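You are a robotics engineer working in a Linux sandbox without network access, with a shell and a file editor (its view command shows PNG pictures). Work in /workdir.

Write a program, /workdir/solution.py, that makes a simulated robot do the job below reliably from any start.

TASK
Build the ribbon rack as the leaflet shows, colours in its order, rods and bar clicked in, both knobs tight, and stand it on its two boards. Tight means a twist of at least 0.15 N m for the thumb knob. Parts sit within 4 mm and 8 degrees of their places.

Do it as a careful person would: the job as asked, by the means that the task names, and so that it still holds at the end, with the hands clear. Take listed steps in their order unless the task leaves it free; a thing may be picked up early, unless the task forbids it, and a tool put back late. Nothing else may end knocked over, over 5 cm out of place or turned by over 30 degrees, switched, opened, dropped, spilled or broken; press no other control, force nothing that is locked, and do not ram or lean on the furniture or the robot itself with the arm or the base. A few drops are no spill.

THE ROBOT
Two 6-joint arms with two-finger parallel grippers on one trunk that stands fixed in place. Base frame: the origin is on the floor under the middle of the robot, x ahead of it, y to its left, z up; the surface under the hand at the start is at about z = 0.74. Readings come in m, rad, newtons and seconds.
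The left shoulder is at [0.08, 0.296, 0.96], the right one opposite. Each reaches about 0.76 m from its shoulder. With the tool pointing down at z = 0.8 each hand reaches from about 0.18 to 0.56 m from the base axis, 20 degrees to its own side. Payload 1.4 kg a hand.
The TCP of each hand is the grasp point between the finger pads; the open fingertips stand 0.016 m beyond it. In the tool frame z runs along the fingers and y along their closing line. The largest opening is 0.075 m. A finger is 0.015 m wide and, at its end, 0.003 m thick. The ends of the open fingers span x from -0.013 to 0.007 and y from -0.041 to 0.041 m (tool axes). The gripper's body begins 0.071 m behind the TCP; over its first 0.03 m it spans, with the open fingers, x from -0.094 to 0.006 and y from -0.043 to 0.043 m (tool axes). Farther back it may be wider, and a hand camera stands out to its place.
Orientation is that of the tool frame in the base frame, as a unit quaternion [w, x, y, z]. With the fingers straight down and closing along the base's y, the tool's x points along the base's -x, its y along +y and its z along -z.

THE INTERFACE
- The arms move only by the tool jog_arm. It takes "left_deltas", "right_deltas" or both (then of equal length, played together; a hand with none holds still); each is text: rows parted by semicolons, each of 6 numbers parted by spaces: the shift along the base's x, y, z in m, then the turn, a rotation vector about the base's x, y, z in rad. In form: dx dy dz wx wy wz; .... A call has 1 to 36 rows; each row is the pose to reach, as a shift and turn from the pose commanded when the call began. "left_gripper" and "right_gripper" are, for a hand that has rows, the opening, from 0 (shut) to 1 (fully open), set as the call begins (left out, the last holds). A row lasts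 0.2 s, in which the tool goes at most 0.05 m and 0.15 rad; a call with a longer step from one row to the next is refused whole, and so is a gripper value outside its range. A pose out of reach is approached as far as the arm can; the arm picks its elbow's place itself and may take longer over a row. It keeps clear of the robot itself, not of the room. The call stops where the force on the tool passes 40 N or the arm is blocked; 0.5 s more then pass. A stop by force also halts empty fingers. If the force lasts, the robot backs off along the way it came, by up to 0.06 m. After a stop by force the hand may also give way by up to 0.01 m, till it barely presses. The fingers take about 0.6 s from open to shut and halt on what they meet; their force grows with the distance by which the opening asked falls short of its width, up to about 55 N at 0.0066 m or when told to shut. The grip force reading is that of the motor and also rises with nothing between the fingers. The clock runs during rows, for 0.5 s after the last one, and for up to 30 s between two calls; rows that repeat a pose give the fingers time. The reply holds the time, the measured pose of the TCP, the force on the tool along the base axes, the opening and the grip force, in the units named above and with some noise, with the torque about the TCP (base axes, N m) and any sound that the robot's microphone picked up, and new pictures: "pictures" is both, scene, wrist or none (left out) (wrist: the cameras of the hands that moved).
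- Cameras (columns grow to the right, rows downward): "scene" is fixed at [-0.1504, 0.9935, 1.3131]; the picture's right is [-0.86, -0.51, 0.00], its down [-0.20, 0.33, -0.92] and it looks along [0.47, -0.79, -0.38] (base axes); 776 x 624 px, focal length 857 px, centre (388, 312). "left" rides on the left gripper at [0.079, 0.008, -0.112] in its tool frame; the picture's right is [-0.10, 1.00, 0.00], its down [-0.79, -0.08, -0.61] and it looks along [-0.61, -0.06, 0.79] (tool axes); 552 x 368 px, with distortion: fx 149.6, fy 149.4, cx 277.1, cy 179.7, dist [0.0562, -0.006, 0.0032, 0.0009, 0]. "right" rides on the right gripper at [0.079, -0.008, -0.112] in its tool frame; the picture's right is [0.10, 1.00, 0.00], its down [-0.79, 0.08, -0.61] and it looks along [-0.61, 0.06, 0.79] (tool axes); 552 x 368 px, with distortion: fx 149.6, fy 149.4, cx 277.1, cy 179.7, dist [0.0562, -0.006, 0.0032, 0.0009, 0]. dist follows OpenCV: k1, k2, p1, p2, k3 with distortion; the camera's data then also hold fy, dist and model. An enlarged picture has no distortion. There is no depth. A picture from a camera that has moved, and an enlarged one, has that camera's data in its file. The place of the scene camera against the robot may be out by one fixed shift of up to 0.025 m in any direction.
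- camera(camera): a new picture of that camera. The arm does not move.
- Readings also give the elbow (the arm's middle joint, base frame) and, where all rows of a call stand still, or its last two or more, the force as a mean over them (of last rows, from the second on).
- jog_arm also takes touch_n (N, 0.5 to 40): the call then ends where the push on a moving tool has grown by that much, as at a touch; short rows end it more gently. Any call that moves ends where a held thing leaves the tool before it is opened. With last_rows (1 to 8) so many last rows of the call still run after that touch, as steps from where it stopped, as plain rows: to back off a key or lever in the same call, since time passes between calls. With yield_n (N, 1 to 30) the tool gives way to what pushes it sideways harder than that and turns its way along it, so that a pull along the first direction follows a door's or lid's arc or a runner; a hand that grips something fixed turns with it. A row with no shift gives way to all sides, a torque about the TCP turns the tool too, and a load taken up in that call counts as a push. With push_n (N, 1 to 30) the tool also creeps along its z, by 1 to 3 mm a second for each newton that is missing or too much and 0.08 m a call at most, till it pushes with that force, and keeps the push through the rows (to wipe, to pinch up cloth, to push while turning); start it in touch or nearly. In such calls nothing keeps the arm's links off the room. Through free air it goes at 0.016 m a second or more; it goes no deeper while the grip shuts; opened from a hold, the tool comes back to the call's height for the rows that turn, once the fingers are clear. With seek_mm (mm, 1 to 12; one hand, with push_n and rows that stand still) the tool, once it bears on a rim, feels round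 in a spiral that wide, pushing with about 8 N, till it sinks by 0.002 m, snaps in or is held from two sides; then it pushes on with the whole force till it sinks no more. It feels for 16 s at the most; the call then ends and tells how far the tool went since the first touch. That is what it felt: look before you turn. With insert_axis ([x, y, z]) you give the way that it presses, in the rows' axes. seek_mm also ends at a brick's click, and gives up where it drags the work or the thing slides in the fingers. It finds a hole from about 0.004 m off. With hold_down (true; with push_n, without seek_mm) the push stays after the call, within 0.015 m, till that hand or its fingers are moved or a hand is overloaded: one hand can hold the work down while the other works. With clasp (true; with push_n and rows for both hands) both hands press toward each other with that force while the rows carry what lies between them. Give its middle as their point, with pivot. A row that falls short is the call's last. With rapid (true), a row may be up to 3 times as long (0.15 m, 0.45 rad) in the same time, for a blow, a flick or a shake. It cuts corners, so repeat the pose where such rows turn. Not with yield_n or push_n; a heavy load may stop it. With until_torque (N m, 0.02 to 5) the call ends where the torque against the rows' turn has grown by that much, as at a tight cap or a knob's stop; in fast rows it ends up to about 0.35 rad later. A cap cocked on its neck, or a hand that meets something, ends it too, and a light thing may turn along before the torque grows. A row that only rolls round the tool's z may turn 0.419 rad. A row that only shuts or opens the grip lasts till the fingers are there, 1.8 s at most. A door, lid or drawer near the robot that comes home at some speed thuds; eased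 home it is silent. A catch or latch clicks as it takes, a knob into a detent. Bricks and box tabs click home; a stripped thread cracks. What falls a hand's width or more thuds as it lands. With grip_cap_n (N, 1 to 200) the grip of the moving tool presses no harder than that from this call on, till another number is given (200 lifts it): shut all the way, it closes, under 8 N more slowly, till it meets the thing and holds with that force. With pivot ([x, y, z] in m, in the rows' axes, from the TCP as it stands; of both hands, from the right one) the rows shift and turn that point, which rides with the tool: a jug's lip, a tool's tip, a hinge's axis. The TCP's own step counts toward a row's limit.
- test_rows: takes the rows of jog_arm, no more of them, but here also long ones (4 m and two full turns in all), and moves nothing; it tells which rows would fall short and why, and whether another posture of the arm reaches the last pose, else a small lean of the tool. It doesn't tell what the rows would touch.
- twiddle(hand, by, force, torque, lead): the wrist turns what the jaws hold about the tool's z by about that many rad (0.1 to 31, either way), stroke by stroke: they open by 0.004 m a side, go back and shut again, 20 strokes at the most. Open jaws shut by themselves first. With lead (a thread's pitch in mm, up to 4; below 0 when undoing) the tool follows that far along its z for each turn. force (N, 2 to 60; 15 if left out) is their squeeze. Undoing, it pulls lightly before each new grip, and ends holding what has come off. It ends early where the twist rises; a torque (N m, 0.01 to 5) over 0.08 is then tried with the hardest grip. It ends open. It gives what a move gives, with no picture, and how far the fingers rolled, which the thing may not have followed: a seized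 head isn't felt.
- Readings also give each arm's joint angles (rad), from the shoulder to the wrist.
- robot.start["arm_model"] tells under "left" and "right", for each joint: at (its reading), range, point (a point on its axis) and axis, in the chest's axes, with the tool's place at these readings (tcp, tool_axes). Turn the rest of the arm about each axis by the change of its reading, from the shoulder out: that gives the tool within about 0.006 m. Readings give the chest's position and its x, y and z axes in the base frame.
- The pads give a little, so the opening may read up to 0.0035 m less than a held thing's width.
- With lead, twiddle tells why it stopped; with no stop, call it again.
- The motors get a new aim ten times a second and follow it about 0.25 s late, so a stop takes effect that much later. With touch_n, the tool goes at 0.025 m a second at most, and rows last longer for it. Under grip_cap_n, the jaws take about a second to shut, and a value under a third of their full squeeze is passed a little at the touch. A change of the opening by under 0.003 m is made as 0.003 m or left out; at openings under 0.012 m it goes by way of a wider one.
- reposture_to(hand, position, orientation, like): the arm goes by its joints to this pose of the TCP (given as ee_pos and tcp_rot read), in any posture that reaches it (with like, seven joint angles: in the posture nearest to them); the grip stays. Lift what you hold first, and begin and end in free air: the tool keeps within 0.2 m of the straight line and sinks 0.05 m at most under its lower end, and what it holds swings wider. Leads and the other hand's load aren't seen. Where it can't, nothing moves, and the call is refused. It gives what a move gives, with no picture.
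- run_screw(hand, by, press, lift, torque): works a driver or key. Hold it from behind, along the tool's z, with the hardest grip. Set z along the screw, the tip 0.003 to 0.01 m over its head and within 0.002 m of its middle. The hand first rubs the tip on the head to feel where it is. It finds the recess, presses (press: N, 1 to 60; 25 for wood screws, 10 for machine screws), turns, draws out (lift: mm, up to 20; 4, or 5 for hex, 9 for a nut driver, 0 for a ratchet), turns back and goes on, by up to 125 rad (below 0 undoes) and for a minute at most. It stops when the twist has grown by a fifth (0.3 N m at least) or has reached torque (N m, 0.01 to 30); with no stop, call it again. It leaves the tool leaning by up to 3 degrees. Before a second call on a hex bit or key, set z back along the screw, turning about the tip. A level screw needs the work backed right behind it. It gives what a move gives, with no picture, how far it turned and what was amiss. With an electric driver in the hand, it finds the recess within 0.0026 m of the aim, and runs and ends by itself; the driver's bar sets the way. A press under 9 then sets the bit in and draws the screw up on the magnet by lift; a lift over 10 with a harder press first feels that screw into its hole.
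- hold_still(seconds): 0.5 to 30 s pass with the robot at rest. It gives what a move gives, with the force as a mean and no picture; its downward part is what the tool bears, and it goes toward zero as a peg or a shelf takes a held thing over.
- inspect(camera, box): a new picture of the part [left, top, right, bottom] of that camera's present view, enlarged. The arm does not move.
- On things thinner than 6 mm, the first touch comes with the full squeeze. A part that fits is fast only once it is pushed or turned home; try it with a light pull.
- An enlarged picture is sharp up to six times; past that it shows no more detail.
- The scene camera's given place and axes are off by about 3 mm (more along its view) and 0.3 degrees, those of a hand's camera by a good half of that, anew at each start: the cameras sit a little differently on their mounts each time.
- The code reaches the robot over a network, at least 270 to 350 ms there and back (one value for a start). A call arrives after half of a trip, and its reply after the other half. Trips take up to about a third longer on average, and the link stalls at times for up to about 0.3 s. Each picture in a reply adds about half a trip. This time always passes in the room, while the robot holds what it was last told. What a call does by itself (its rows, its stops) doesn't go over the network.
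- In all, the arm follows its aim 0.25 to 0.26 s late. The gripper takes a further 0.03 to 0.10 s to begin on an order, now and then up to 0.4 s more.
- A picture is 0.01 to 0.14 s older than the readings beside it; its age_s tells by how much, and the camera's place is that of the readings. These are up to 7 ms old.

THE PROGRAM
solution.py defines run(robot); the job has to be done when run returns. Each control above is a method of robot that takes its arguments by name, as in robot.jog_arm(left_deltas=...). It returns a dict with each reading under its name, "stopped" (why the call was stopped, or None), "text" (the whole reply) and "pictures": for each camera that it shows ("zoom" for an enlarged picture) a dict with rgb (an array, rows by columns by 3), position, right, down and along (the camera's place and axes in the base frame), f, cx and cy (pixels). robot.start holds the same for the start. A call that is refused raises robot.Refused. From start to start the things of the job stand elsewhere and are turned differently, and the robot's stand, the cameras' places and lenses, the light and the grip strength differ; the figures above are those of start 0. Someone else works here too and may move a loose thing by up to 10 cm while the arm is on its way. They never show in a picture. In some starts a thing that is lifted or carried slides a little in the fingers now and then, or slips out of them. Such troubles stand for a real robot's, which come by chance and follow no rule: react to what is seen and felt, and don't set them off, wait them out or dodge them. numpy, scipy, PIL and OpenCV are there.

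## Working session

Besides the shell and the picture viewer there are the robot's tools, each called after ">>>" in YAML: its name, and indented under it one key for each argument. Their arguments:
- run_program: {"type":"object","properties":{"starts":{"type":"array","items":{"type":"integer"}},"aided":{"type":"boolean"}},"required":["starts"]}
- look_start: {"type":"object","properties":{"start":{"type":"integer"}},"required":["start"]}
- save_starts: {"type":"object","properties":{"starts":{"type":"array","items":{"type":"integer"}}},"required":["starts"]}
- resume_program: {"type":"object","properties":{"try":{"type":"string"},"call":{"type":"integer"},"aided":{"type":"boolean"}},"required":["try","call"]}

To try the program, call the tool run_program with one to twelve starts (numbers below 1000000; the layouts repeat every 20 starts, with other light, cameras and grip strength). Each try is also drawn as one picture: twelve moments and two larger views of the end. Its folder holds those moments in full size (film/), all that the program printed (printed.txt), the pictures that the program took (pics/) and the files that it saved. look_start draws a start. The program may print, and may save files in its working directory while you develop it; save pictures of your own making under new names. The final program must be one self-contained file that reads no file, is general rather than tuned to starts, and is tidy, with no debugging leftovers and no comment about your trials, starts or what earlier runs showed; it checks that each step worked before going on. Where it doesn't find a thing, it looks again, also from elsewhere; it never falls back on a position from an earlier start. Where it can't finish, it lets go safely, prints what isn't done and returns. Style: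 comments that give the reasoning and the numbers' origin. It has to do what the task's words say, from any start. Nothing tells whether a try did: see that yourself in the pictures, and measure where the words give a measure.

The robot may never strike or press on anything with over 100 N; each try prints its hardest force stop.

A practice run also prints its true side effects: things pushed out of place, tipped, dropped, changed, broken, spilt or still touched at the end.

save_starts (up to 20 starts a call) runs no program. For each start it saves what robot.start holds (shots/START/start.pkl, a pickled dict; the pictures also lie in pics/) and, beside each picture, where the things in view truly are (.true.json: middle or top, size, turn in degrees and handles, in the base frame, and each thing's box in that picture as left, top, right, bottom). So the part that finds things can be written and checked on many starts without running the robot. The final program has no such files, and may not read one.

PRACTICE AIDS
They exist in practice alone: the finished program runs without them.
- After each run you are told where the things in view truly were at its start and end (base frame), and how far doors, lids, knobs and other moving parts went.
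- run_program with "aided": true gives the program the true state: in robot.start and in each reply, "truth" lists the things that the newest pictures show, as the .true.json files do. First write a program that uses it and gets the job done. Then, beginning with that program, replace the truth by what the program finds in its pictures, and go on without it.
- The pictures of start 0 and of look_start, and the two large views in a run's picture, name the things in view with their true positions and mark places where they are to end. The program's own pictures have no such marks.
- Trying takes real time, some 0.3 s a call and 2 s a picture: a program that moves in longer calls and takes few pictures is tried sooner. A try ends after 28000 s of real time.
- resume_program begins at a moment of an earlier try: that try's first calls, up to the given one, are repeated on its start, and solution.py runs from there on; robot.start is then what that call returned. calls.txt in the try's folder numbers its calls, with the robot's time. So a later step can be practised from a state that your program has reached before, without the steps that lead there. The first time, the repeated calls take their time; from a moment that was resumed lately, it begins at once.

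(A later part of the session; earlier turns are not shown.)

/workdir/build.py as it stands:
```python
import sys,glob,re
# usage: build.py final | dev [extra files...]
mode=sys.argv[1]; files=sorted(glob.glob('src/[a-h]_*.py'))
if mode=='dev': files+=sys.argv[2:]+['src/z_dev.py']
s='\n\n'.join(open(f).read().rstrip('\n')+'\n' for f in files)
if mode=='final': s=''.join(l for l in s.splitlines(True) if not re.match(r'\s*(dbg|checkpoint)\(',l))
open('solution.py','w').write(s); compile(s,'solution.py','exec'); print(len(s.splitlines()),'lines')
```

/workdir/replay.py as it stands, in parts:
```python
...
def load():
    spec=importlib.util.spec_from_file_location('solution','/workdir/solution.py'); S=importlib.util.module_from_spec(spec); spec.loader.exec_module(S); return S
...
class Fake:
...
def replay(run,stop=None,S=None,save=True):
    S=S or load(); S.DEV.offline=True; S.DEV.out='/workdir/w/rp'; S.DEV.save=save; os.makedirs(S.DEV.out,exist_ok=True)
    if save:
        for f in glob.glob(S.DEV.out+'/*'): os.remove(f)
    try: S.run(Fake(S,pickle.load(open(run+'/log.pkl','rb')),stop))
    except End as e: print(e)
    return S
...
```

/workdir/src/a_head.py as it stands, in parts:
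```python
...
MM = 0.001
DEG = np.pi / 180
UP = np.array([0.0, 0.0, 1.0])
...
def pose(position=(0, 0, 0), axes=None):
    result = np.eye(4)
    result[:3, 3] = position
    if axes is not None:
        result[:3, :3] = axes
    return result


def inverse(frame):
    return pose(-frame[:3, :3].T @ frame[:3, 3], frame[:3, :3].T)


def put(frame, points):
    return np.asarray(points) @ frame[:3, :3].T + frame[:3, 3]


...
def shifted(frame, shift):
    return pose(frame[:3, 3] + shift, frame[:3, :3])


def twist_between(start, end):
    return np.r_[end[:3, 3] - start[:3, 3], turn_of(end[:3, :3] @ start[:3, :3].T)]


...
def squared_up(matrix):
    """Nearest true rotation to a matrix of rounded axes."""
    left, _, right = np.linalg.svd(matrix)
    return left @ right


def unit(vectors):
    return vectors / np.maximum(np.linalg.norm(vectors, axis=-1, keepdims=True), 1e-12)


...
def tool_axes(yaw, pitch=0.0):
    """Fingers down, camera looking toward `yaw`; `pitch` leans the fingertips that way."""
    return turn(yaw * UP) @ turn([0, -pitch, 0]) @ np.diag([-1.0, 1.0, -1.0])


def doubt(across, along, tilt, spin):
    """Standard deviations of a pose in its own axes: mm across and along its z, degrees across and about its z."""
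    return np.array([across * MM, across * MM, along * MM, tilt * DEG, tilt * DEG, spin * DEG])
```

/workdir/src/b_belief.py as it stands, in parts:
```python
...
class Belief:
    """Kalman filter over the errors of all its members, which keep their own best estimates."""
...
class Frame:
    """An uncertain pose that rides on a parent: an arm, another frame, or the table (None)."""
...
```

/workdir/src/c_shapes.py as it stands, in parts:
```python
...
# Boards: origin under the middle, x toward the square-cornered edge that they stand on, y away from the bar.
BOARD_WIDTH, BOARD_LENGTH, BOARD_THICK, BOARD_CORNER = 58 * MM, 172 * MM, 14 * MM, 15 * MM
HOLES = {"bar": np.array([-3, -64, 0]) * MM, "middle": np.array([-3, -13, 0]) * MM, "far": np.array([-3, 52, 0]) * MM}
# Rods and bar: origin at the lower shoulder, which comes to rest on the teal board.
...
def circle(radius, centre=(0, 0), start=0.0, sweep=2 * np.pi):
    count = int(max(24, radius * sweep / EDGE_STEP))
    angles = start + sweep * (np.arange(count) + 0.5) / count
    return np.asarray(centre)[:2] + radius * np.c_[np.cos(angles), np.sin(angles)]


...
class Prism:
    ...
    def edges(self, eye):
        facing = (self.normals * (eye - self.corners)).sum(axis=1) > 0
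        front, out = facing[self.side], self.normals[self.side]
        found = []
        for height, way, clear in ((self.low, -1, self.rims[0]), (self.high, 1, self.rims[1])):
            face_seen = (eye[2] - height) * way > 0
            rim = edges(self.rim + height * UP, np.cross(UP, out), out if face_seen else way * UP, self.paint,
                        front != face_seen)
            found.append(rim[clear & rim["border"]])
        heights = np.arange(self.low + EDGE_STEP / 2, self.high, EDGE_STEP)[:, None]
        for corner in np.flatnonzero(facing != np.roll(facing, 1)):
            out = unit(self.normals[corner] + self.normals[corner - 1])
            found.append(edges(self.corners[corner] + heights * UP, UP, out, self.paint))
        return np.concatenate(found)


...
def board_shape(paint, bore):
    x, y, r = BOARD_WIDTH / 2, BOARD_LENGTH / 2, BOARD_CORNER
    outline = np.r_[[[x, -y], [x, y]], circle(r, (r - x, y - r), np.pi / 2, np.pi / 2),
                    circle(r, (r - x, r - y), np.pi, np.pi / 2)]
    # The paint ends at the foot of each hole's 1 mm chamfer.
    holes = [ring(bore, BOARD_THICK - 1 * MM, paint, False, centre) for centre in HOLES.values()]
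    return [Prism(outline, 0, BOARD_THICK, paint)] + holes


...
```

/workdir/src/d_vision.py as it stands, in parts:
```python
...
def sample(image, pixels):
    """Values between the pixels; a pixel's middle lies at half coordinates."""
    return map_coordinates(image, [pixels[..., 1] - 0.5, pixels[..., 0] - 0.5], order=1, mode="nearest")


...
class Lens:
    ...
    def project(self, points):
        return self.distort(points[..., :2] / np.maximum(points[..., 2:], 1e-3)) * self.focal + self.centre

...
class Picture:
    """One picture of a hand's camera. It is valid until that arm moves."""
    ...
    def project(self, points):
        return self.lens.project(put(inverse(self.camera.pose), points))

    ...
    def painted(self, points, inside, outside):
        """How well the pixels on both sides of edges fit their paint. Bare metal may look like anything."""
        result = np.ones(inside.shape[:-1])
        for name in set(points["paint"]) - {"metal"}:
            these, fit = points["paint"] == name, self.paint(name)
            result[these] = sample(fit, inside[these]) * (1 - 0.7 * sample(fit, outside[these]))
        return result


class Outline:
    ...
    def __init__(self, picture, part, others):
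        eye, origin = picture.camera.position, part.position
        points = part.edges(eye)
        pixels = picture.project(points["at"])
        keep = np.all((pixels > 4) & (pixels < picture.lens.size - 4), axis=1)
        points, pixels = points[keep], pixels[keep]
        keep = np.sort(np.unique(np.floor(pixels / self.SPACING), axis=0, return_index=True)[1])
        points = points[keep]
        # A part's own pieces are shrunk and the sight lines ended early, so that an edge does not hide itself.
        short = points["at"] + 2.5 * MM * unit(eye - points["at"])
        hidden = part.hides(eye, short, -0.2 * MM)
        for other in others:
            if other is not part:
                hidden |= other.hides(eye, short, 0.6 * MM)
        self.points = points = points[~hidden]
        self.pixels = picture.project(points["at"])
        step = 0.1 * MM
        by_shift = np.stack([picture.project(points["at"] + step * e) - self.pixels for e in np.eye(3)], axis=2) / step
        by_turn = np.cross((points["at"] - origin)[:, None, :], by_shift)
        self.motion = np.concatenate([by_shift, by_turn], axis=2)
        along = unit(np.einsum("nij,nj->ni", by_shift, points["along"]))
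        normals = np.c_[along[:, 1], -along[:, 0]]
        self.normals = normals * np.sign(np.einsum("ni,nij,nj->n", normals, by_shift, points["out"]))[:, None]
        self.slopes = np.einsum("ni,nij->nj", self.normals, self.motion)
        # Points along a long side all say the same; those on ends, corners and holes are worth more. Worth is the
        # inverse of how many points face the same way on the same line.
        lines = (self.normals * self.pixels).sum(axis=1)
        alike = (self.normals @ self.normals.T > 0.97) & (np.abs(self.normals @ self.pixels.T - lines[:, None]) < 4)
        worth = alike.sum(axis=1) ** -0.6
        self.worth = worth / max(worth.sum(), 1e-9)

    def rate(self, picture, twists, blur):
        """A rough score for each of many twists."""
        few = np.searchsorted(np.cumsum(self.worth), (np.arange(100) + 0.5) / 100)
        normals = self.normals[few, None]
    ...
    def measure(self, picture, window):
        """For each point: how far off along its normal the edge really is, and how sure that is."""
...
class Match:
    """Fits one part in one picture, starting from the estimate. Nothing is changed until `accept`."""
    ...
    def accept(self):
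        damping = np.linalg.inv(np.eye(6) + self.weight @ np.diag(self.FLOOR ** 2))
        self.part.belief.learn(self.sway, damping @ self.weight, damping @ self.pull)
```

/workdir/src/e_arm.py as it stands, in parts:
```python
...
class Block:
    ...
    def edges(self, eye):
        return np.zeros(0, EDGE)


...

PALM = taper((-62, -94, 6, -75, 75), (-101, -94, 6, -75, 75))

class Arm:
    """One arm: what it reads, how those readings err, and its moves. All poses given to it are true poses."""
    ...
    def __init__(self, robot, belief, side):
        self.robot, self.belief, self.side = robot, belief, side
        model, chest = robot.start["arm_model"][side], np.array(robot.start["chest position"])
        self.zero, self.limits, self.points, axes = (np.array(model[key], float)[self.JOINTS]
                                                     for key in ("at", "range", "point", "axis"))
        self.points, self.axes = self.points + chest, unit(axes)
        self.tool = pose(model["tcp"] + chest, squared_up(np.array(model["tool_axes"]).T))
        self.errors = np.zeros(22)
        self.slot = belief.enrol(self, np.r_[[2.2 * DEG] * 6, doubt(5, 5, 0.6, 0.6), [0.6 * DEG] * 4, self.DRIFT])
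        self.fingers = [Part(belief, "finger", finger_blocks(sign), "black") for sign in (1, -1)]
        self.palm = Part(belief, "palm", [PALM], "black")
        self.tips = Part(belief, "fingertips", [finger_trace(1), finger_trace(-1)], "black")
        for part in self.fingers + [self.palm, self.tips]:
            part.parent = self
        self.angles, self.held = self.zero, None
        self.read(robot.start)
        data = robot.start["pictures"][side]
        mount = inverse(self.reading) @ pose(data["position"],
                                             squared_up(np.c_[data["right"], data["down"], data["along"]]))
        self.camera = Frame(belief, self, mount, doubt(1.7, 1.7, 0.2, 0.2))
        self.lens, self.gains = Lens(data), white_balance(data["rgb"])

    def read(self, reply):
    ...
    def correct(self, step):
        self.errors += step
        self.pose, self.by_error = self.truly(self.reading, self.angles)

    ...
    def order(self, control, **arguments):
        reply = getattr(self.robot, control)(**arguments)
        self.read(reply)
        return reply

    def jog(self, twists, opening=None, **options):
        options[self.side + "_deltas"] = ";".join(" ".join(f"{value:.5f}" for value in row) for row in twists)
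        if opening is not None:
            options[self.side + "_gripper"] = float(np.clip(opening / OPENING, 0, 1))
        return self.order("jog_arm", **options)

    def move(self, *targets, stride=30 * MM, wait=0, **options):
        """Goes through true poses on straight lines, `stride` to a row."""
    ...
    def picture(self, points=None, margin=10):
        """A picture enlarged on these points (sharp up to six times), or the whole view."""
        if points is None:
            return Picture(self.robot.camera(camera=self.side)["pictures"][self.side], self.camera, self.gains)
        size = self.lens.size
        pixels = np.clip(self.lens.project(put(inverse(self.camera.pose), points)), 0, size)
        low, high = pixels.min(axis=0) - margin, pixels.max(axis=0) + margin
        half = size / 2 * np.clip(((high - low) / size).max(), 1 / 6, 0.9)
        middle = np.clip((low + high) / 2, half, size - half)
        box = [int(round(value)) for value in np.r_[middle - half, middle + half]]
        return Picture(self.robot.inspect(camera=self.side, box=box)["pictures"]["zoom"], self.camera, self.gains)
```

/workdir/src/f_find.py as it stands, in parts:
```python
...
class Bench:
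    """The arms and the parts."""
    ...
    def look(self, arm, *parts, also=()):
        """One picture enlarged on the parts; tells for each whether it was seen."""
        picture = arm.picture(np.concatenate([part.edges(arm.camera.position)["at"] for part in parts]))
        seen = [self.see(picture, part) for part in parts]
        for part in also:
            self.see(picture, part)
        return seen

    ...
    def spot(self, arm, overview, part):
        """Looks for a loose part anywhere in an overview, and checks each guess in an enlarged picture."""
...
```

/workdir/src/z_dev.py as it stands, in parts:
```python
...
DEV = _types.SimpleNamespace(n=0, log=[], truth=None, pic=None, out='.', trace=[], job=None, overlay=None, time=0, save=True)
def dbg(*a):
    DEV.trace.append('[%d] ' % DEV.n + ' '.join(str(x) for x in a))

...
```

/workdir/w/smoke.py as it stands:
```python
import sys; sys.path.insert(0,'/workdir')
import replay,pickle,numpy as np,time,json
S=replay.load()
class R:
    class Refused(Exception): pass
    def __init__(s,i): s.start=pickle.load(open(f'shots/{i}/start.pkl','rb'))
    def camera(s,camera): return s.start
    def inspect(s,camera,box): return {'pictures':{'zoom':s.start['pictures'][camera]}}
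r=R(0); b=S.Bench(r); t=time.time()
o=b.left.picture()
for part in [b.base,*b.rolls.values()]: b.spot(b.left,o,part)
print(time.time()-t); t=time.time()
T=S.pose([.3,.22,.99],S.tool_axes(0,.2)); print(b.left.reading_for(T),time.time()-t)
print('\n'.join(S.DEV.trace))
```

View /workdir/w/m.png

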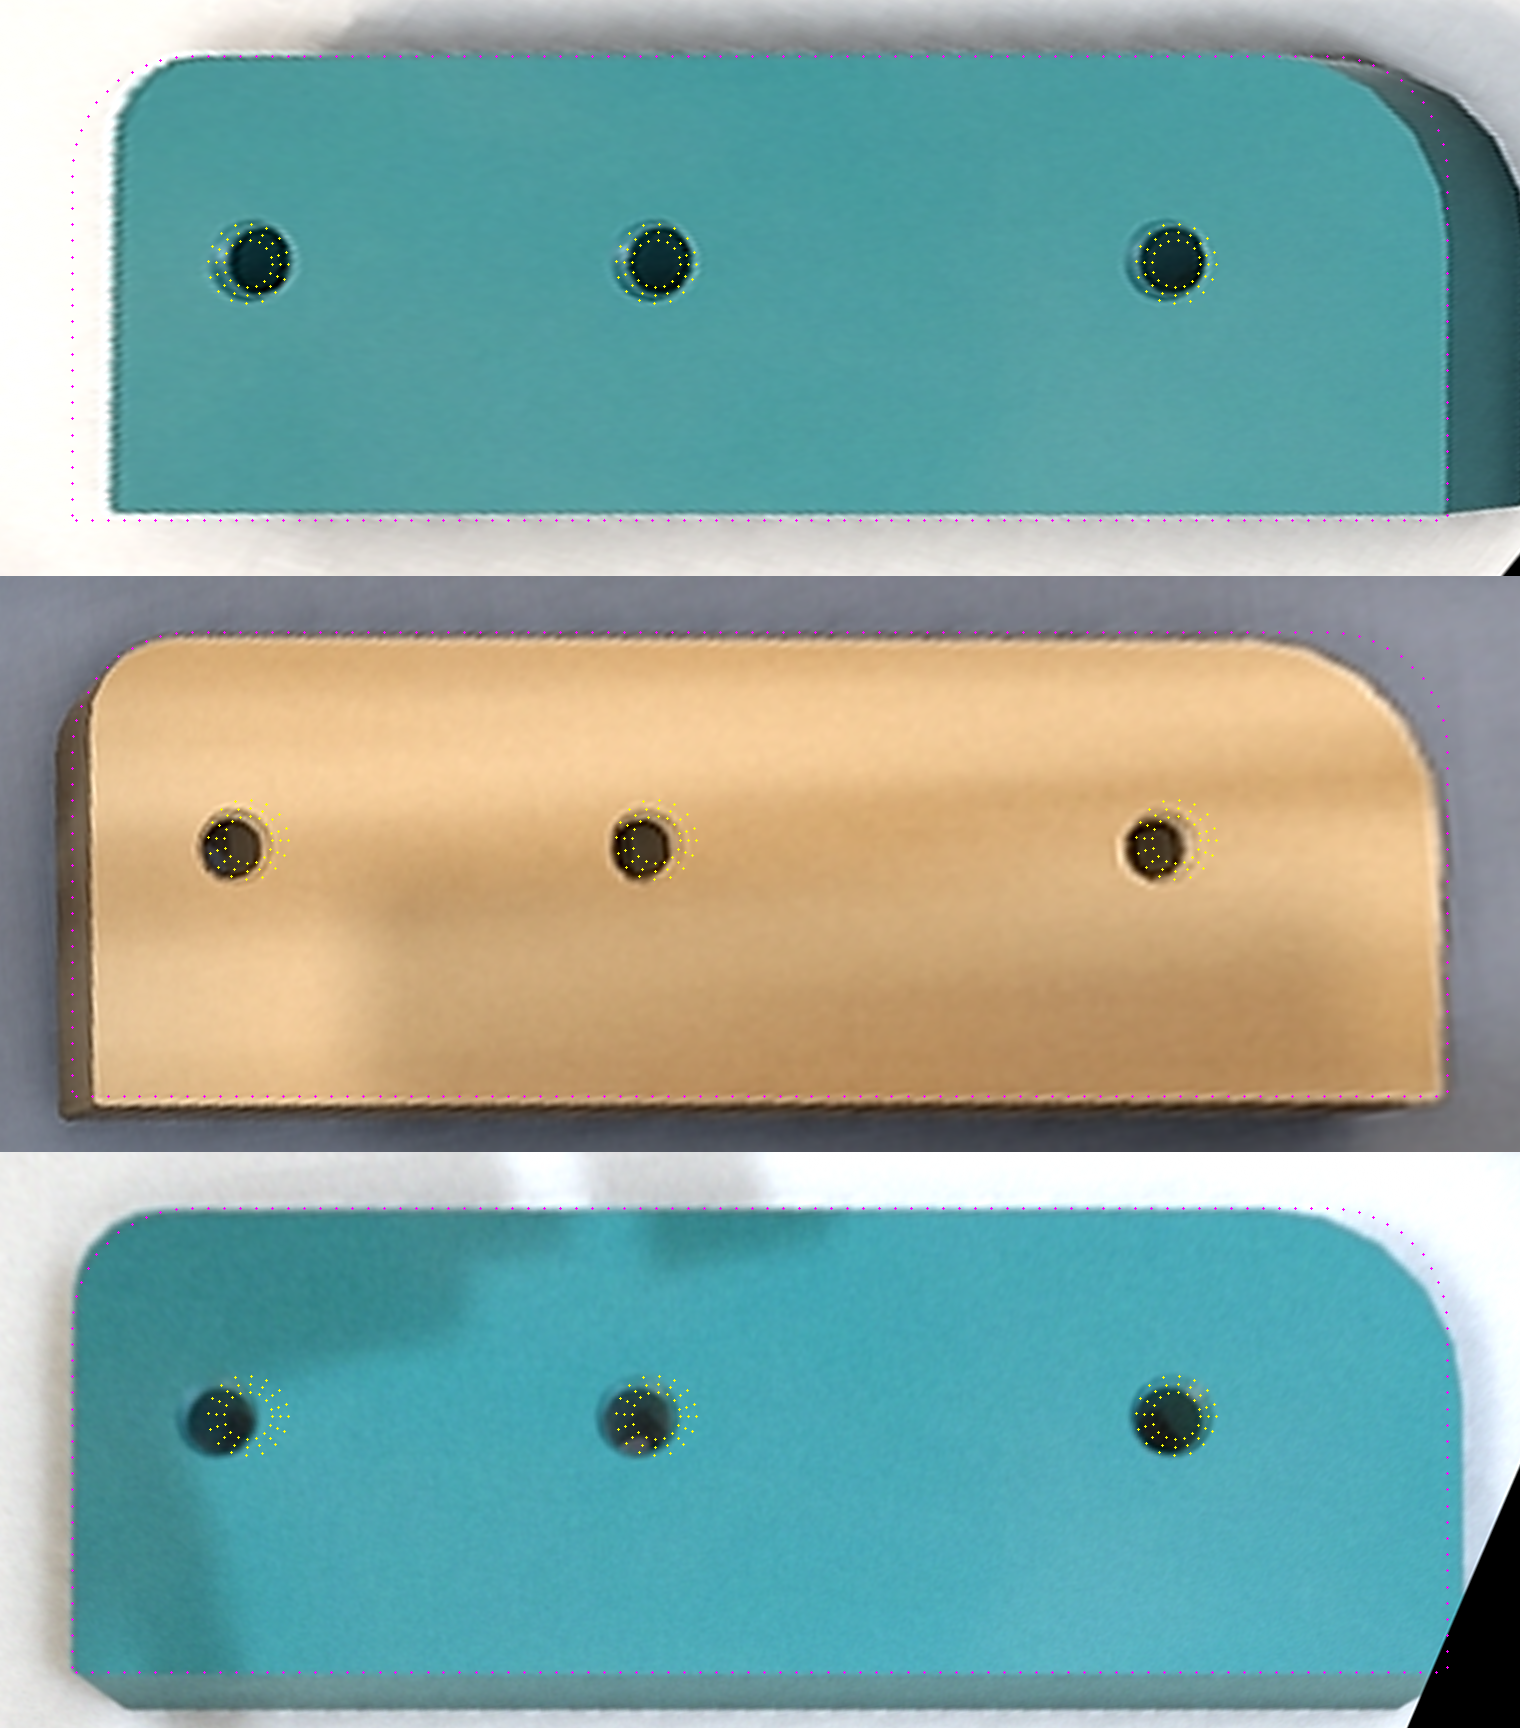

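```bash
cd /workdir && python - <<'EOF'
s=open('src/c_shapes.py').read()
s=s.replace('''BOARD_WIDTH, BOARD_LENGTH, BOARD_THICK, BOARD_CORNER = 58 * MM, 172 * MM, 14 * MM, 15 * MM
HOLES = {"bar": np.array([-3, -64, 0]) * MM, "middle": np.array([-3, -13, 0]) * MM, "far": np.array([-3, 52, 0]) * MM}''',
'''BOARD_WIDTH, BOARD_LENGTH, BOARD_THICK = 58 * MM, 172 * MM, 14 * MM
HOLES = {name: np.array([-2.5, y, 0]) * MM for name, y in (("bar", -68), ("middle", -16), ("far", 50))}''')
s=s.replace('''    x, y, r = BOARD_WIDTH / 2, BOARD_LENGTH / 2, BOARD_CORNER
    outline = np.r_[[[x, -y], [x, y]], circle(r, (r - x, y - r), np.pi / 2, np.pi / 2),
                    circle(r, (r - x, r - y), np.pi, np.pi / 2)]''','''    x, y, wide, tight = BOARD_WIDTH / 2, BOARD_LENGTH / 2, 22 * MM, 12 * MM
    outline = np.r_[[[x, -y], [x, y]], circle(wide, (wide - x, y - wide), np.pi / 2, np.pi / 2),
                    circle(tight, (tight - x, tight - y), np.pi, np.pi / 2)]''')
open('src/c_shapes.py','w').write(s)
EOF
python build.py dev w/t1.py
cat > w/dims.py <<'EOF'
import sys; sys.path.insert(0,'/workdir')
import replay,pickle,numpy as np,cv2
from scipy.optimize import least_squares
def collect(runs):
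    P={}
    for run in runs:
        S=replay.load()
        def hook(m):
            o=m.outline; p=m._pic; off,sure=o.measure(p,3); px=o.pixels+off[:,None]*o.normals
            # model points in the part's frame: nearest pose is the match's own
            T=m.pose; at=S.put(S.inverse(T),o.points['at']); out=o.points['out']@T[:3,:3]
            gain=np.einsum('ni,nij,nj->n',o.normals,o.motion[:,:,:3],o.points['out'])
            P.setdefault(m.part.name,[]).append(np.c_[at*1e3,out,off/gain*1e3,sure,gain*1e-3][sure>.3])
        S.DEV.hooks=[hook]; replay.replay(run,S=S,save=False)
        print([l for l in S.DEV.trace if 'match' in l and 'board' in l][:40].__len__())
    return S,{k:np.concatenate(v) for k,v in P.items()}
def circ(D):
    q=D[:,:2]+D[:,3:5]*D[:,6:7]; c=q.mean(0)
    s=least_squares(lambda x:np.hypot(*(q-x[:2]).T)-x[2],np.r_[c,4],loss='cauchy',f_scale=.15); return s.x,len(q),np.median(abs(s.fun))
if __name__=='__main__':
    S,P=collect(sys.argv[1:]); pickle.dump(P,open('w/dims.pkl','wb'))
    for k in ('teal board','closing board'):
        D=P[k]; print(k)
        for h,c in S.HOLES.items(): print('  ',h,circ(D[np.hypot(*(D[:,:2]-c[:2]*1e3).T)<6]))
        top=abs(D[:,5])<.1
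        for nm,m in (('+x',(D[:,0]>28.5)&(D[:,3]>.99)),('-x',(D[:,0]<-28.5)&(D[:,3]<-.99)),('+y',(D[:,1]>85)&(D[:,4]>.99)),('-y',(D[:,1]<-85)&(D[:,4]<-.99)),('wide',top&(D[:,3]<-.5)&(D[:,4]>.5)&(D[:,1]>64)),('tight',top&(D[:,3]<-.5)&(D[:,4]<-.5)&(D[:,1]<-74)),('low',D[:,5]<-.9)):
            if m.any(): print('  ',nm,'%.2f'%np.median(D[m,6]),m.sum())
    print('\n'.join(l[:140] for l in S.DEV.trace if 'match' in l and 'board' in l))
EOF
python w/dims.py runs/008_start0 | tail -44
```

```text
1007 lines
(372, 552, 3) 431.2
calls 59 pics 40 cpu 5
21
teal board
   bar (array([ -2.92, -67.91,   4.46]), 158, np.float64(0.1512137098560129))
   middle (array([ -2.78, -15.45,   4.57]), 192, np.float64(0.1734111656345818))
   far (array([-2.9 , 51.11,  4.4 ]), 257, np.float64(0.17326756537597277))
   +x 0.11 1187
   -x 0.16 1205
   +y 0.07 41
   -y 0.20 280
   wide -0.12 135
   tight 0.33 40
   low 0.07 282
closing board
   bar (array([ -2.21, -67.24,   4.09]), 11, np.float64(0.06628303230291))
   middle (array([ -2.23, -15.46,   4.05]), 10, np.float64(0.06323745114827894))
   far (array([-2.15, 50.08,  4.08]), 8, np.float64(0.08852583370745659))
   -x -0.89 59
   +y -0.68 13
   wide -2.14 4
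   tight -1.13 3
   low -6.19 98
[6]     match teal board q 0.30 n 256 s 0.9 mm [-2.7  5.4  9.1] deg [ 0.6 -0.7  0.8] f 757
[6]     match teal board q 0.87 n 258 s 0.8 mm [0.6 0.8 3.6] deg [ 0.3 -1.8  1.3] f 757
[16]     match teal board q 0.82 n 250 s 1.3 mm [-13.8  -9.6 -12.9] deg [-1.5  2.2 -1.8] f 780
[17]     match closing board q 0.89 n 219 s 3.4 mm [ 1.2  2.  -2.8] deg [-0. -1. -0.] f 550
[17]     match closing board q 0.33 n 221 s 3.4 mm [ 1.1  1.9 -2.3] deg [-0.1 -1.1  0. ] f 550
[27]     match teal board q 0.78 n 210 s 5.3 mm [ -7.9 -11.5  -2.6] deg [-1.1  1.4  0.1] f 370
[29]     match teal board q 0.69 n 247 s 8.2 mm [7.5 7.7 7. ] deg [ 0.7 -1.1 -0.2] f 310
[31]     match teal board q 0.74 n 225 s 1.7 mm [0.9 0.3 0.5] deg [-0.  -0.1 -0. ] f 312
[33]     match teal board q 0.67 n 226 s 3.5 mm [ 1.3 -1.2 -0. ] deg [-0.1 -0.1 -0.1] f 313
[35]     match teal board q 0.70 n 226 s 4.2 mm [-0.4  1.5  1. ] deg [ 0.2 -0.1  0. ] f 307
[37]     match teal board q 0.66 n 227 s 2.4 mm [-1.   0.2  0.2] deg [ 0.1 -0.1  0.1] f 303
[39]     match teal board q 0.71 n 231 s 1.3 mm [0.5 0.1 0.2] deg [-0.  -0.1 -0. ] f 309
[41]     match teal board q 0.68 n 227 s 1.8 mm [ 0.2  0.7 -0.1] deg [-0.  -0.   0.1] f 312
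[43]     match teal board q 0.70 n 225 s 3.7 mm [ 0.9 -1.1  0.3] deg [-0.1 -0.  -0.1] f 307
[45]     match teal board q 0.68 n 227 s 3.7 mm [ 0.9 -0.6  0.6] deg [ 0.1 -0.1 -0.2] f 305
[47]     match teal board q 0.72 n 232 s 1.5 mm [-0.4 -0.2  0.1] deg [ 0.  -0.  -0.1] f 303
[49]     match teal board q 0.68 n 227 s 0.7 mm [-0.2 -0.   0.1] deg [ 0. -0. -0.] f 301
[51]     match teal board q 0.66 n 234 s 3.0 mm [ 0.6 -0.5  0.4] deg [-0.  -0.  -0.1] f 301
[53]     match teal board q 0.68 n 233 s 1.8 mm [-0.4  0.3  0.1] deg [ 0.1 -0.  -0. ] f 301
[56]     match teal board q 0.58 n 369 s 2.1 mm [-5.7 -8.   3.2] deg [-0.5 -0.4 -0.1] f 551
[58]     match teal board q 0.72 n 340 s 1.8 mm [-6.1 -7.3  2.6] deg [-0.5 -0.2  0. ] f 407
```

```bash
cd /workdir && cat > w/chk.py <<'EOF'
import sys; sys.path.insert(0,'/workdir')
import replay,pickle,numpy as np
S=replay.load()
log=pickle.load(open(sys.argv[1]+'/log.pkl','rb')); f=replay.Fake(S,log); A={s:S.Arm(f,S.Belief(),s) for s in ('left','right')}
print(log[1][2]['left_ee_pos'],log[1][2]['left_tcp_rot'],log[1][2]['left_joint angles'],{k:v for k,v in log[2][2]['pictures']['zoom'].items() if k!='rgb'},log[2][2].keys())
for i,(n,kw,r) in enumerate(log[1:],1):
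    if 'left_ee_pos' in r: [a.read(r) for a in A.values()]
    if n=='inspect' and log[i-1][0]!='inspect':
        a=A[kw['camera']]; d=r['pictures']['zoom']; P=S.pose(d['position'],S.squared_up(np.c_[d['right'],d['down'],d['along']]))
        t=S.twist_between(a.reading,P@S.inverse(a.camera.local)); print(i,kw['camera'],t[:3]*1e3,np.degrees(t[3:]))
EOF
python w/chk.py runs/008_start0
```

```text
[0.3006, 0.2201, 0.9898] [0.102, 0.0, 0.995, -0.001] [0.309, -0.093, 0.0, 1.857, 1.18, 1.632, 0.304] {'position': array([0.2 , 0.23, 1.08]), 'right': array([0.1 , 1.  , 0.02]), 'down': array([ 0.65, -0.08,  0.76]), 'along': array([ 0.76, -0.06, -0.65]), 'f': 661.4, 'cx': 272.4, 'cy': 233.4, 'age_s': 0.113} dict_keys(['stopped', 'text', '4.42 times; it has an f, cx and cy of its own', 'truth', 'pictures'])
2 left [-0.03  0.05  0.1 ] [ 0.02 -0.05  0.02]
4 right [ 0.19 -0.17  0.19] [ 0.02 -0.05 -0.02]
6 left [-0.16  0.04  0.07] [ 0.03 -0.03  0.01]
16 right [ 0.33 -0.07  0.23] [ 0.02 -0.07 -0.02]
27 right [2.15 1.6  1.2 ] [ 0.37 -0.64 -0.05]
29 right [-0.16  0.35 -0.16] [ 0.   -0.01  0.1 ]
31 right [ 0.66 -1.09  0.04] [-0.04 -0.11 -0.08]
33 right [0.13 0.47 0.4 ] [ 0.01 -0.09  0.  ]
35 right [ 0.12 -0.45 -0.41] [-0.16 -0.03 -0.03]
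37 right [ 0.21  0.02 -0.12] [ 0.05 -0.05 -0.04]
39 right [-0.47  0.53 -0.22] [ 0.03 -0.05  0.04]
41 right [0.11 0.11 0.09] [-0.06 -0.03 -0.06]
43 right [-0.27  0.21 -0.02] [-0.04 -0.11 -0.  ]
45 right [-0.02 -0.14 -0.67] [-0.12  0.03  0.01]
47 right [ 0.14 -0.09 -0.03] [-0.06  0.03  0.02]
49 right [ 0.08 -0.03  0.15] [-0.03  0.    0.03]
51 right [-0.27  0.02 -0.49] [0.02 0.03 0.03]
53 right [ 0.36 -0.15 -0.21] [-0.06 -0.13  0.02]
56 left [-0.08  0.02 -0.05] [-0.06 -0.11  0.16]
58 left [-0.06  0.03  0.25] [-0.08 -0.07  0.05]
```

```bash
cd /workdir && python - <<'EOF'
s=open('src/c_shapes.py').read()
s=s.replace('(("bar", -68), ("middle", -16), ("far", 50))','(("bar", -67.5), ("middle", -15.5), ("far", 50.5))').replace('np.array([-2.5, y, 0])','np.array([-3, y, 0])')
s=s.replace('''            found.append(rim[clear & rim["border"]])
''','''            found.append(rim[clear & (front | face_seen)])
''')
open('src/c_shapes.py','w').write(s)
s=open('src/d_vision.py').read()
s=s.replace('''            result[these] = sample(fit, inside[these]) * (1 - 0.7 * sample(fit, outside[these]))
''','''            border = points["border"][these, None]
            result[these] = sample(fit, inside[these]) * (1 - 0.7 * border * sample(fit, outside[these]))
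''')
s=s.replace('''        self.points = points = points[~hidden]
        self.pixels = picture.project(points["at"])
        step = 0.1 * MM
        by_shift = np.stack([picture.project(points["at"] + step * e) - self.pixels for e in np.eye(3)], axis=2) / step
        by_turn = np.cross((points["at"] - origin)[:, None, :], by_shift)
        self.motion = np.concatenate([by_shift, by_turn], axis=2)
        along = unit(np.einsum("nij,nj->ni", by_shift, points["along"]))
        normals = np.c_[along[:, 1], -along[:, 0]]
        self.normals = normals * np.sign(np.einsum("ni,nij,nj->n", normals, by_shift, points["out"]))[:, None]
        self.slopes = np.einsum("ni,nij->nj", self.normals, self.motion)
        # Points along a long side all say the same; those on ends, corners and holes are worth more. Worth is the
        # inverse of how many points face the same way on the same line.
        lines = (self.normals * self.pixels).sum(axis=1)
        alike = (self.normals @ self.normals.T > 0.97) & (np.abs(self.normals @ self.pixels.T - lines[:, None]) < 4)
        worth = alike.sum(axis=1) ** -0.6
        self.worth = worth / max(worth.sum(), 1e-9)
''','''        points = points[~hidden]
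        pixels, step = picture.project(points["at"]), 0.1 * MM
        by_shift = np.stack([picture.project(points["at"] + step * e) - pixels for e in np.eye(3)], axis=2) / step
        by_turn = np.cross((points["at"] - origin)[:, None, :], by_shift)
        along = unit(np.einsum("nij,nj->ni", by_shift, points["along"]))
        normals = np.c_[along[:, 1], -along[:, 0]]
        normals *= np.sign(np.einsum("ni,nij,nj->n", normals, by_shift, points["out"]))[:, None]
        # Two edges that run side by side a few pixels apart would be mistaken for each other.
        across, lengthwise = (np.abs(axes @ pixels.T - (axes * pixels).sum(axis=1)[:, None])
                              for axes in (normals, along))
        parallel = np.abs(normals @ normals.T) > 0.97
        keep = ~(parallel & (across > 0.8) & (across < 3.5) & (lengthwise < self.SPACING)).any(axis=1)
        self.points, self.pixels, self.normals = points[keep], pixels[keep], normals[keep]
        self.motion = np.concatenate([by_shift, by_turn], axis=2)[keep]
        self.slopes = np.einsum("ni,nij->nj", self.normals, self.motion)
        # Points along a long side all say the same; those on ends, corners and holes are worth more. An edge between
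        # two faces of one paint shows only in some light.
        worth = (parallel & (across < 4))[keep].sum(axis=1) ** -0.6 * np.where(self.points["border"], 1, 0.2)
        self.worth = worth / max(worth.sum(), 1e-9)
''')
s=s.replace('''        keep = np.sort(np.unique(np.floor(pixels / self.SPACING), axis=0, return_index=True)[1])
''','''        cells = np.c_[np.floor(pixels / self.SPACING), points["border"]]
        keep = np.sort(np.unique(cells, axis=0, return_index=True)[1])
''')
open('src/d_vision.py','w').write(s)
s=open('src/e_arm.py').read()
s=s.replace('''        mount = inverse(self.reading) @ pose(data["position"],
                                             squared_up(np.c_[data["right"], data["down"], data["along"]]))
        self.camera = Frame(belief, self, mount, doubt(1.7, 1.7, 0.2, 0.2))''','''        self.mount = inverse(self.reading) @ camera_pose(data)
        self.camera = Frame(belief, self, self.mount, doubt(1.7, 1.7, 0.2, 0.2))''')
s=s.replace('''        if points is None:
            return Picture(self.robot.camera(camera=self.side)["pictures"][self.side], self.camera, self.gains)
        size = self.lens.size
        pixels = np.clip(self.lens.project(put(inverse(self.camera.pose), points)), 0, size)
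        low, high = pixels.min(axis=0) - margin, pixels.max(axis=0) + margin
        half = size / 2 * np.clip(((high - low) / size).max(), 1 / 6, 0.9)
        middle = np.clip((low + high) / 2, half, size - half)
        box = [int(round(value)) for value in np.r_[middle - half, middle + half]]
        return Picture(self.robot.inspect(camera=self.side, box=box)["pictures"]["zoom"], self.camera, self.gains)
''','''        if points is None:
            data = self.robot.camera(camera=self.side)["pictures"][self.side]
        else:
            size = self.lens.size
            pixels = np.clip(self.lens.project(put(inverse(self.camera.pose), points)), 0, size)
            low, high = pixels.min(axis=0) - margin, pixels.max(axis=0) + margin
            half = size / 2 * np.clip(((high - low) / size).max(), 1 / 6, 0.9)
            middle = np.clip((low + high) / 2, half, size - half)
            box = [int(round(value)) for value in np.r_[middle - half, middle + half]]
            data = self.robot.inspect(camera=self.side, box=box)["pictures"]["zoom"]
        # The camera's place is a newer reading of the tool than that of the last move.
        self.reading = camera_pose(data) @ inverse(self.mount)
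        self.correct(0)
        return Picture(data, self.camera, self.gains)
''')
s=s.replace('''PALM = taper''','''def camera_pose(data):
    return pose(data["position"], squared_up(np.c_[data["right"], data["down"], data["along"]]))


PALM = taper''')
open('src/e_arm.py','w').write(s)
EOF
cat > w/t2.py <<'EOF'
def run(robot):
    b = Bench(robot)
    for arm, y in ((b.left, .22), (b.right, -.22)):
        arm.move(pose([.3, y, .99], tool_axes(0, 12 * DEG)), wait=5)
        m = Match(arm.picture(arm.tips.edges(0*UP)["at"]), arm.tips, [])
        if m.quality > .5: m.accept()
        dbg('mount', (arm.camera.local[:3, 3] * 1e3).round(2))
    o = b.right.picture()
    for part in [b.base, b.lid]: b.spot(b.right, o, part)
    arm = b.right
    for part in (b.base, b.lid):
        for yaw, pitch, off in ((0, 10, [0.03, 0, .17]), (40, 10, [0.03, 0.04, .14]), (-30, 0, [0.05, -0.03, .14]), (20, 20, [-.02, 0, .14])):
            arm.move(pose(part.position + off, tool_axes(yaw * DEG, pitch * DEG)), wait=8); b.look(arm, part)
        for h in ('middle',):
            arm.move(pose(put(part.pose, HOLES[h]) + [.05, 0, .07], tool_axes(0, 0)), wait=8); b.look(arm, part)
            arm.picture(put(part.pose, HOLES[h] + 14 * MM * UP)[None])
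        arm.move(shifted(arm.pose, .1 * UP))
    arm.move(pose(b.lid.position + [0.0, 0, .08], tool_axes(25 * DEG, 15 * DEG)), wait=8); b.look(arm, b.lid)
    dbg('settle')
    for d in ([3, 0, 0], [-3, 0, 0], [0, 3, 0], [0, 0, -3], [0, 0, 20]):
        arm.jog([np.r_[d, 0, 0, 0] * MM])
        for _ in range(3): arm.order('hold_still', seconds=.5)
    dbg('backlash')
    rng = np.random.default_rng(1)
    for i in range(26):
        d = rng.normal(size=3) * (2, 5)[i % 2]; w = rng.normal(size=3) * (0, .01)[i % 3 == 0]
        arm.jog([np.r_[d * MM, w]] * 7); b.look(arm, b.lid)
EOF
python build.py dev w/t2.py && python w/smoke.py | grep -c took
```

```text
1021 lines
9
```

>>> run_program:
  starts: [4,14]

```text
start 4: the program ran to its end; ended at 146 s after 105 calls; force stops 0; side effects: none; picture: runs/009_start4/film.png
truly, at the start (base frame, m): rack end board middle [0.466, 0.024, 0.747], turned -104.0 degrees; closing board middle [0.364, -0.123, 0.751], turned -96.0 degrees; ribbon roll middle [0.346, 0.18, 0.753], turned -87.0 degrees; ribbon roll middle [0.505, 0.273, 0.755], turned -87.0 degrees; ribbon roll middle [0.26, 0.259, 0.756], turned -87.0 degrees; ribbon roll middle [0.428, 0.184, 0.757], turned -87.0 degrees; ribbon roll middle [0.342, 0.264, 0.757], turned -87.0 degrees; ribbon roll middle [0.264, 0.175, 0.756], turned -87.0 degrees; ribbon roll middle [0.423, 0.268, 0.755], turned -87.0 degrees; ribbon roll middle [0.51, 0.189, 0.753], turned -87.0 degrees; reel rod middle [0.506, -0.175, 0.81], turned -96.0 degrees; thumb knob middle [0.358, -0.264, 0.747], turned 175.0 degrees; reel rod middle [0.5, -0.229, 0.81], turned -96.0 degrees; thumb knob middle [0.551, -0.317, 0.747], turned -179.0 degrees; guide bar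 middle [0.511, -0.12, 0.804], turned -96.0 degrees; reel tray middle [0.385, 0.224, 0.745], turned -87.0 degrees
truly, at the end (base frame, m): rack end board middle [0.466, 0.024, 0.747], turned -104.0 degrees; closing board middle [0.364, -0.123, 0.751], turned -96.0 degrees; ribbon roll middle [0.346, 0.18, 0.753], turned -87.0 degrees; ribbon roll middle [0.505, 0.273, 0.755], turned -87.0 degrees; ribbon roll middle [0.26, 0.259, 0.756], turned -87.0 degrees; ribbon roll middle [0.428, 0.184, 0.757], turned -87.0 degrees; ribbon roll middle [0.342, 0.264, 0.757], turned -87.0 degrees; ribbon roll middle [0.264, 0.175, 0.756], turned -87.0 degrees; ribbon roll middle [0.423, 0.268, 0.755], turned -87.0 degrees; ribbon roll middle [0.51, 0.189, 0.753], turned -87.0 degrees; reel rod middle [0.506, -0.175, 0.81], turned -96.0 degrees; thumb knob middle [0.358, -0.264, 0.747], turned 175.0 degrees; reel rod middle [0.5, -0.229, 0.81], turned -96.0 degrees; thumb knob middle [0.551, -0.317, 0.747], turned -179.0 degrees; guide bar middle [0.511, -0.12, 0.804], turned -96.0 degrees; rod tray middle [0.394, -0.164, 0.749], turned -96.0 degrees
calls 105 pics 45 cpu 4

start 14: the program ran to its end; ended at 163 s after 105 calls; force stops 0; side effects: none; picture: runs/009_start14/film.png
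truly, at the start (base frame, m): rack end board middle [0.343, 0.007, 0.747], turned -67.0 degrees; closing board middle [0.307, -0.209, 0.751], turned -88.0 degrees; ribbon roll middle [0.311, 0.169, 0.753], turned -90.0 degrees; ribbon roll middle [0.475, 0.252, 0.755], turned -90.0 degrees; ribbon roll middle [0.229, 0.253, 0.756], turned -90.0 degrees; ribbon roll middle [0.393, 0.168, 0.757], turned -90.0 degrees; ribbon roll middle [0.311, 0.253, 0.757], turned -90.0 degrees; ribbon roll middle [0.229, 0.169, 0.756], turned -90.0 degrees; ribbon roll middle [0.393, 0.252, 0.755], turned -90.0 degrees; ribbon roll middle [0.475, 0.168, 0.753], turned -90.0 degrees; reel rod middle [0.454, -0.242, 0.81], turned -88.0 degrees; thumb knob middle [0.289, -0.419, 0.747], turned -146.0 degrees; reel rod middle [0.455, -0.297, 0.81], turned -88.0 degrees; thumb knob middle [0.514, -0.342, 0.747], turned -72.0 degrees; guide bar middle [0.452, -0.187, 0.804], turned -88.0 degrees; reel tray middle [0.352, 0.211, 0.745], turned -90.0 degrees
truly, at the end (base frame, m): rack end board middle [0.343, 0.007, 0.747], turned -67.0 degrees; closing board middle [0.307, -0.209, 0.751], turned -88.0 degrees; ribbon roll middle [0.311, 0.169, 0.753], turned -90.0 degrees; ribbon roll middle [0.475, 0.252, 0.755], turned -90.0 degrees; ribbon roll middle [0.229, 0.253, 0.756], turned -90.0 degrees; ribbon roll middle [0.393, 0.168, 0.757], turned -90.0 degrees; ribbon roll middle [0.311, 0.253, 0.757], turned -90.0 degrees; ribbon roll middle [0.229, 0.169, 0.756], turned -90.0 degrees; ribbon roll middle [0.393, 0.252, 0.755], turned -90.0 degrees; ribbon roll middle [0.475, 0.168, 0.753], turned -90.0 degrees; reel rod middle [0.454, -0.242, 0.81], turned -88.0 degrees; reel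 rod middle [0.455, -0.297, 0.81], turned -88.0 degrees; thumb knob middle [0.514, -0.342, 0.747], turned -72.0 degrees; guide bar middle [0.452, -0.187, 0.804], turned -88.0 degrees; rod tray middle [0.342, -0.245, 0.749], turned -88.0 degrees; reel tray middle [0.352, 0.211, 0.745], turned -90.0 degrees
calls 105 pics 45 cpu 4
```

```bash
cd /workdir; grep -v took runs/009_start4/trace.txt | cut -c1-130 | sed -n '2,3p;5,32p' | grep -v jog_; grep -A20 settle runs/009_start4/trace.txt | sed 's/T \[.*//' | cut -c1-130; grep -h mount runs/009_start*/trace.txt; python w/dims.py runs/009_start4 runs/009_start14 | grep -v match | tail -22
```

```text
[2]     match fingertips q 0.95 n 59 s 3.5 mm [-1.1  0.3  5.5] deg [-0.1 -0.3  0. ] f 661
[2] mount [  78.25    7.41 -106.94]
[4]     match fingertips q 1.00 n 57 s 1.5 mm [-1.1  1.3  0.5] deg [ 0.1 -0.2 -0. ] f 662
[4] mount [  77.22   -8.21 -111.26]
[6]     match teal board q 0.28 n 357 s 0.8 mm [  8.   11.9 -12.6] deg [-1.   1.6  0.7] f 684
[6]     match teal board q 0.88 n 346 s 1.7 mm [ 14.2  13.8 -17. ] deg [0.1 4.1 3. ] f 684
[7]     match closing board q 0.83 n 336 s 1.5 mm [-1.1 -0.2  1.5] deg [-0.5  0.2  0.4] f 512
[7]     match closing board q 0.37 n 341 s 1.4 mm [-1.  -0.1  1.3] deg [-0.5  0.1  0.4] f 512
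[9]     match teal board q 0.16 n 330 s 4.9 mm [ -0.9 -13.5 -20.7] deg [-1.3  2.2 -0.7] f 435
[11]     match teal board q 0.73 n 375 s 2.8 mm [-5.5 14.7  9. ] deg [ 0.4 -0.4 -0.2] f 417
[13]     match teal board q 0.79 n 368 s 0.9 mm [0.1 0.2 0.5] deg [ 0.1  0.  -0. ] f 404
[15]     match teal board q 0.63 n 375 s 1.2 mm [-1.1  1.1 -0.3] deg [ 0.1  0.  -0.2] f 391
[17]     match teal board q 0.07 n 313 s 4.2 mm [-1.8 -4.7 -1.7] deg [-0.2  0.  -0.1] f 367
[21]     match closing board q 0.85 n 240 s 0.8 mm [-0.1 -0.5 -0.7] deg [-0.1  0.  -0.1] f 355
[23]     match closing board q 0.68 n 382 s 3.5 mm [-0.1  2.8 -0.9] deg [ 1.1 -0.3  0.1] f 408
[25]     match closing board q 0.73 n 226 s 1.7 mm [-0.5 -1.7  0.1] deg [-0.2  0.1 -0.2] f 340
[27]     match closing board q 0.72 n 387 s 2.3 mm [ 2.3  1.6 -0.7] deg [ 0.1 -0.1  0.1] f 370
[29]     match closing board q 0.85 n 239 s 1.3 mm [ 0.6 -0.6 -0.7] deg [-0.1  0.1 -0.2] f 290
[33] settle
[34]   ~ jog_ r 1r [3. 0. 0.] 0.0°  -> [ 368.9 -132.2  822.9] F [-1.3 -0.7  0.7] 
[35]   ~ hold r 1r [0. 0. 0.] 0.0° {'seconds': 0.5} -> [ 368.9 -131.9  823.1] F [ 0.5 -0.5 -0.4] 
[36]   ~ hold r 1r [0. 0. 0.] 0.0° {'seconds': 0.5} -> [ 368.9 -131.9  823.1] F [-0.9 -0.1  0. ] 
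[37]   ~ hold r 1r [0. 0. 0.] 0.0° {'seconds': 0.5} -> [ 368.9 -131.9  823.1] F [-0.4  0.8 -0.8] 
[38]   ~ jog_ r 1r [-3.  0.  0.] 0.0°  -> [ 367.1 -131.9  822.3] F [ 0.3 -0.4  0.5] 
[39]   ~ hold r 1r [0. 0. 0.] 0.0° {'seconds': 0.5} -> [ 367.1 -131.9  822.3] F [-0.5 -0.2  0. ] 
[40]   ~ hold r 1r [0. 0. 0.] 0.0° {'seconds': 0.5} -> [ 367.1 -131.9  822.3] F [0.7 0.  0.9] 
[41]   ~ hold r 1r [0. 0. 0.] 0.0° {'seconds': 0.5} -> [ 367.  -131.9  822.3] F [ 0.   0.5 -0.2] 
[42]   ~ jog_ r 1r [0. 3. 0.] 0.0°  -> [ 365.6 -129.5  822.4] F [ 0.  -0.3 -1.1] 
[43]   ~ hold r 1r [0. 0. 0.] 0.0° {'seconds': 0.5} -> [ 365.7 -129.6  822.4] F [-0.3 -0.5 -0.1] 
[44]   ~ hold r 1r [0. 0. 0.] 0.0° {'seconds': 0.5} -> [ 365.7 -129.5  822.4] F [ 0.3 -0.9  0.8] 
[45]   ~ hold r 1r [0. 0. 0.] 0.0° {'seconds': 0.5} -> [ 365.6 -129.5  822.4] F [-0.5  0.3  0.2] 
[46]   ~ jog_ r 1r [ 0.  0. -3.] 0.0°  -> [ 366.7 -129.2  821.6] F [-0.6  0.1  0.2] 
[47]   ~ hold r 1r [0. 0. 0.] 0.0° {'seconds': 0.5} -> [ 366.7 -129.2  821.7] F [ 0.3 -0.5  0.6] 
[48]   ~ hold r 1r [0. 0. 0.] 0.0° {'seconds': 0.5} -> [ 366.6 -129.2  821.6] F [0.1 0.2 0. ] 
[49]   ~ hold r 1r [0. 0. 0.] 0.0° {'seconds': 0.5} -> [ 366.6 -129.2  821.6] F [-0.1 -0.7  0.5] 
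[50]   ~ jog_ r 1r [ 0.  0. 20.] 0.0°  -> [ 365.  -129.8  837.6] F [0.  0.1 0.3] 
[51]   ~ hold r 1r [0. 0. 0.] 0.0° {'seconds': 0.5} -> [ 365.  -129.8  837.5] F [ 0.8 -0.8 -0.2] 
[52]   ~ hold r 1r [0. 0. 0.] 0.0° {'seconds': 0.5} -> [ 365.  -129.8  837.6] F [0.  0.1 0.5] 
[53]   ~ hold r 1r [0. 0. 0.] 0.0° {'seconds': 0.5} -> [ 365.  -129.8  837.6] F [ 0.2 -0.3 -0.7] 
[2] mount [  75.83    7.4  -107.47]
[4] mount [  78.72   -7.56 -112.5 ]
[2] mount [  78.25    7.41 -106.94]
[4] mount [  77.22   -8.21 -111.26]
teal board
   bar (array([ -2.77, -68.18,   4.49]), 125, np.float64(0.19629472295745654))
   middle (array([ -3.22, -16.16,   4.63]), 131, np.float64(0.25107259547809235))
   far (array([-3.27, 50.11,  4.51]), 100, np.float64(0.20508289651906697))
   +x 0.00 845
   -x 0.01 751
   +y 0.16 144
   -y -0.01 200
   wide -0.72 42
   tight 0.16 28
   low -0.06 293
closing board
   bar (array([ -2.76, -68.04,   3.92]), 1004, np.float64(0.07901113551869954))
   middle (array([ -2.96, -16.19,   4.01]), 770, np.float64(0.11768423739121503))
   far (array([-3.23, 50.  ,  3.96]), 575, np.float64(0.12865549929009834))
   +x -0.02 5131
   -x -0.05 4910
   +y 0.09 1003
   -y -0.02 1472
   wide -0.85 266
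   tight 0.16 298
   low -0.13 3991
```

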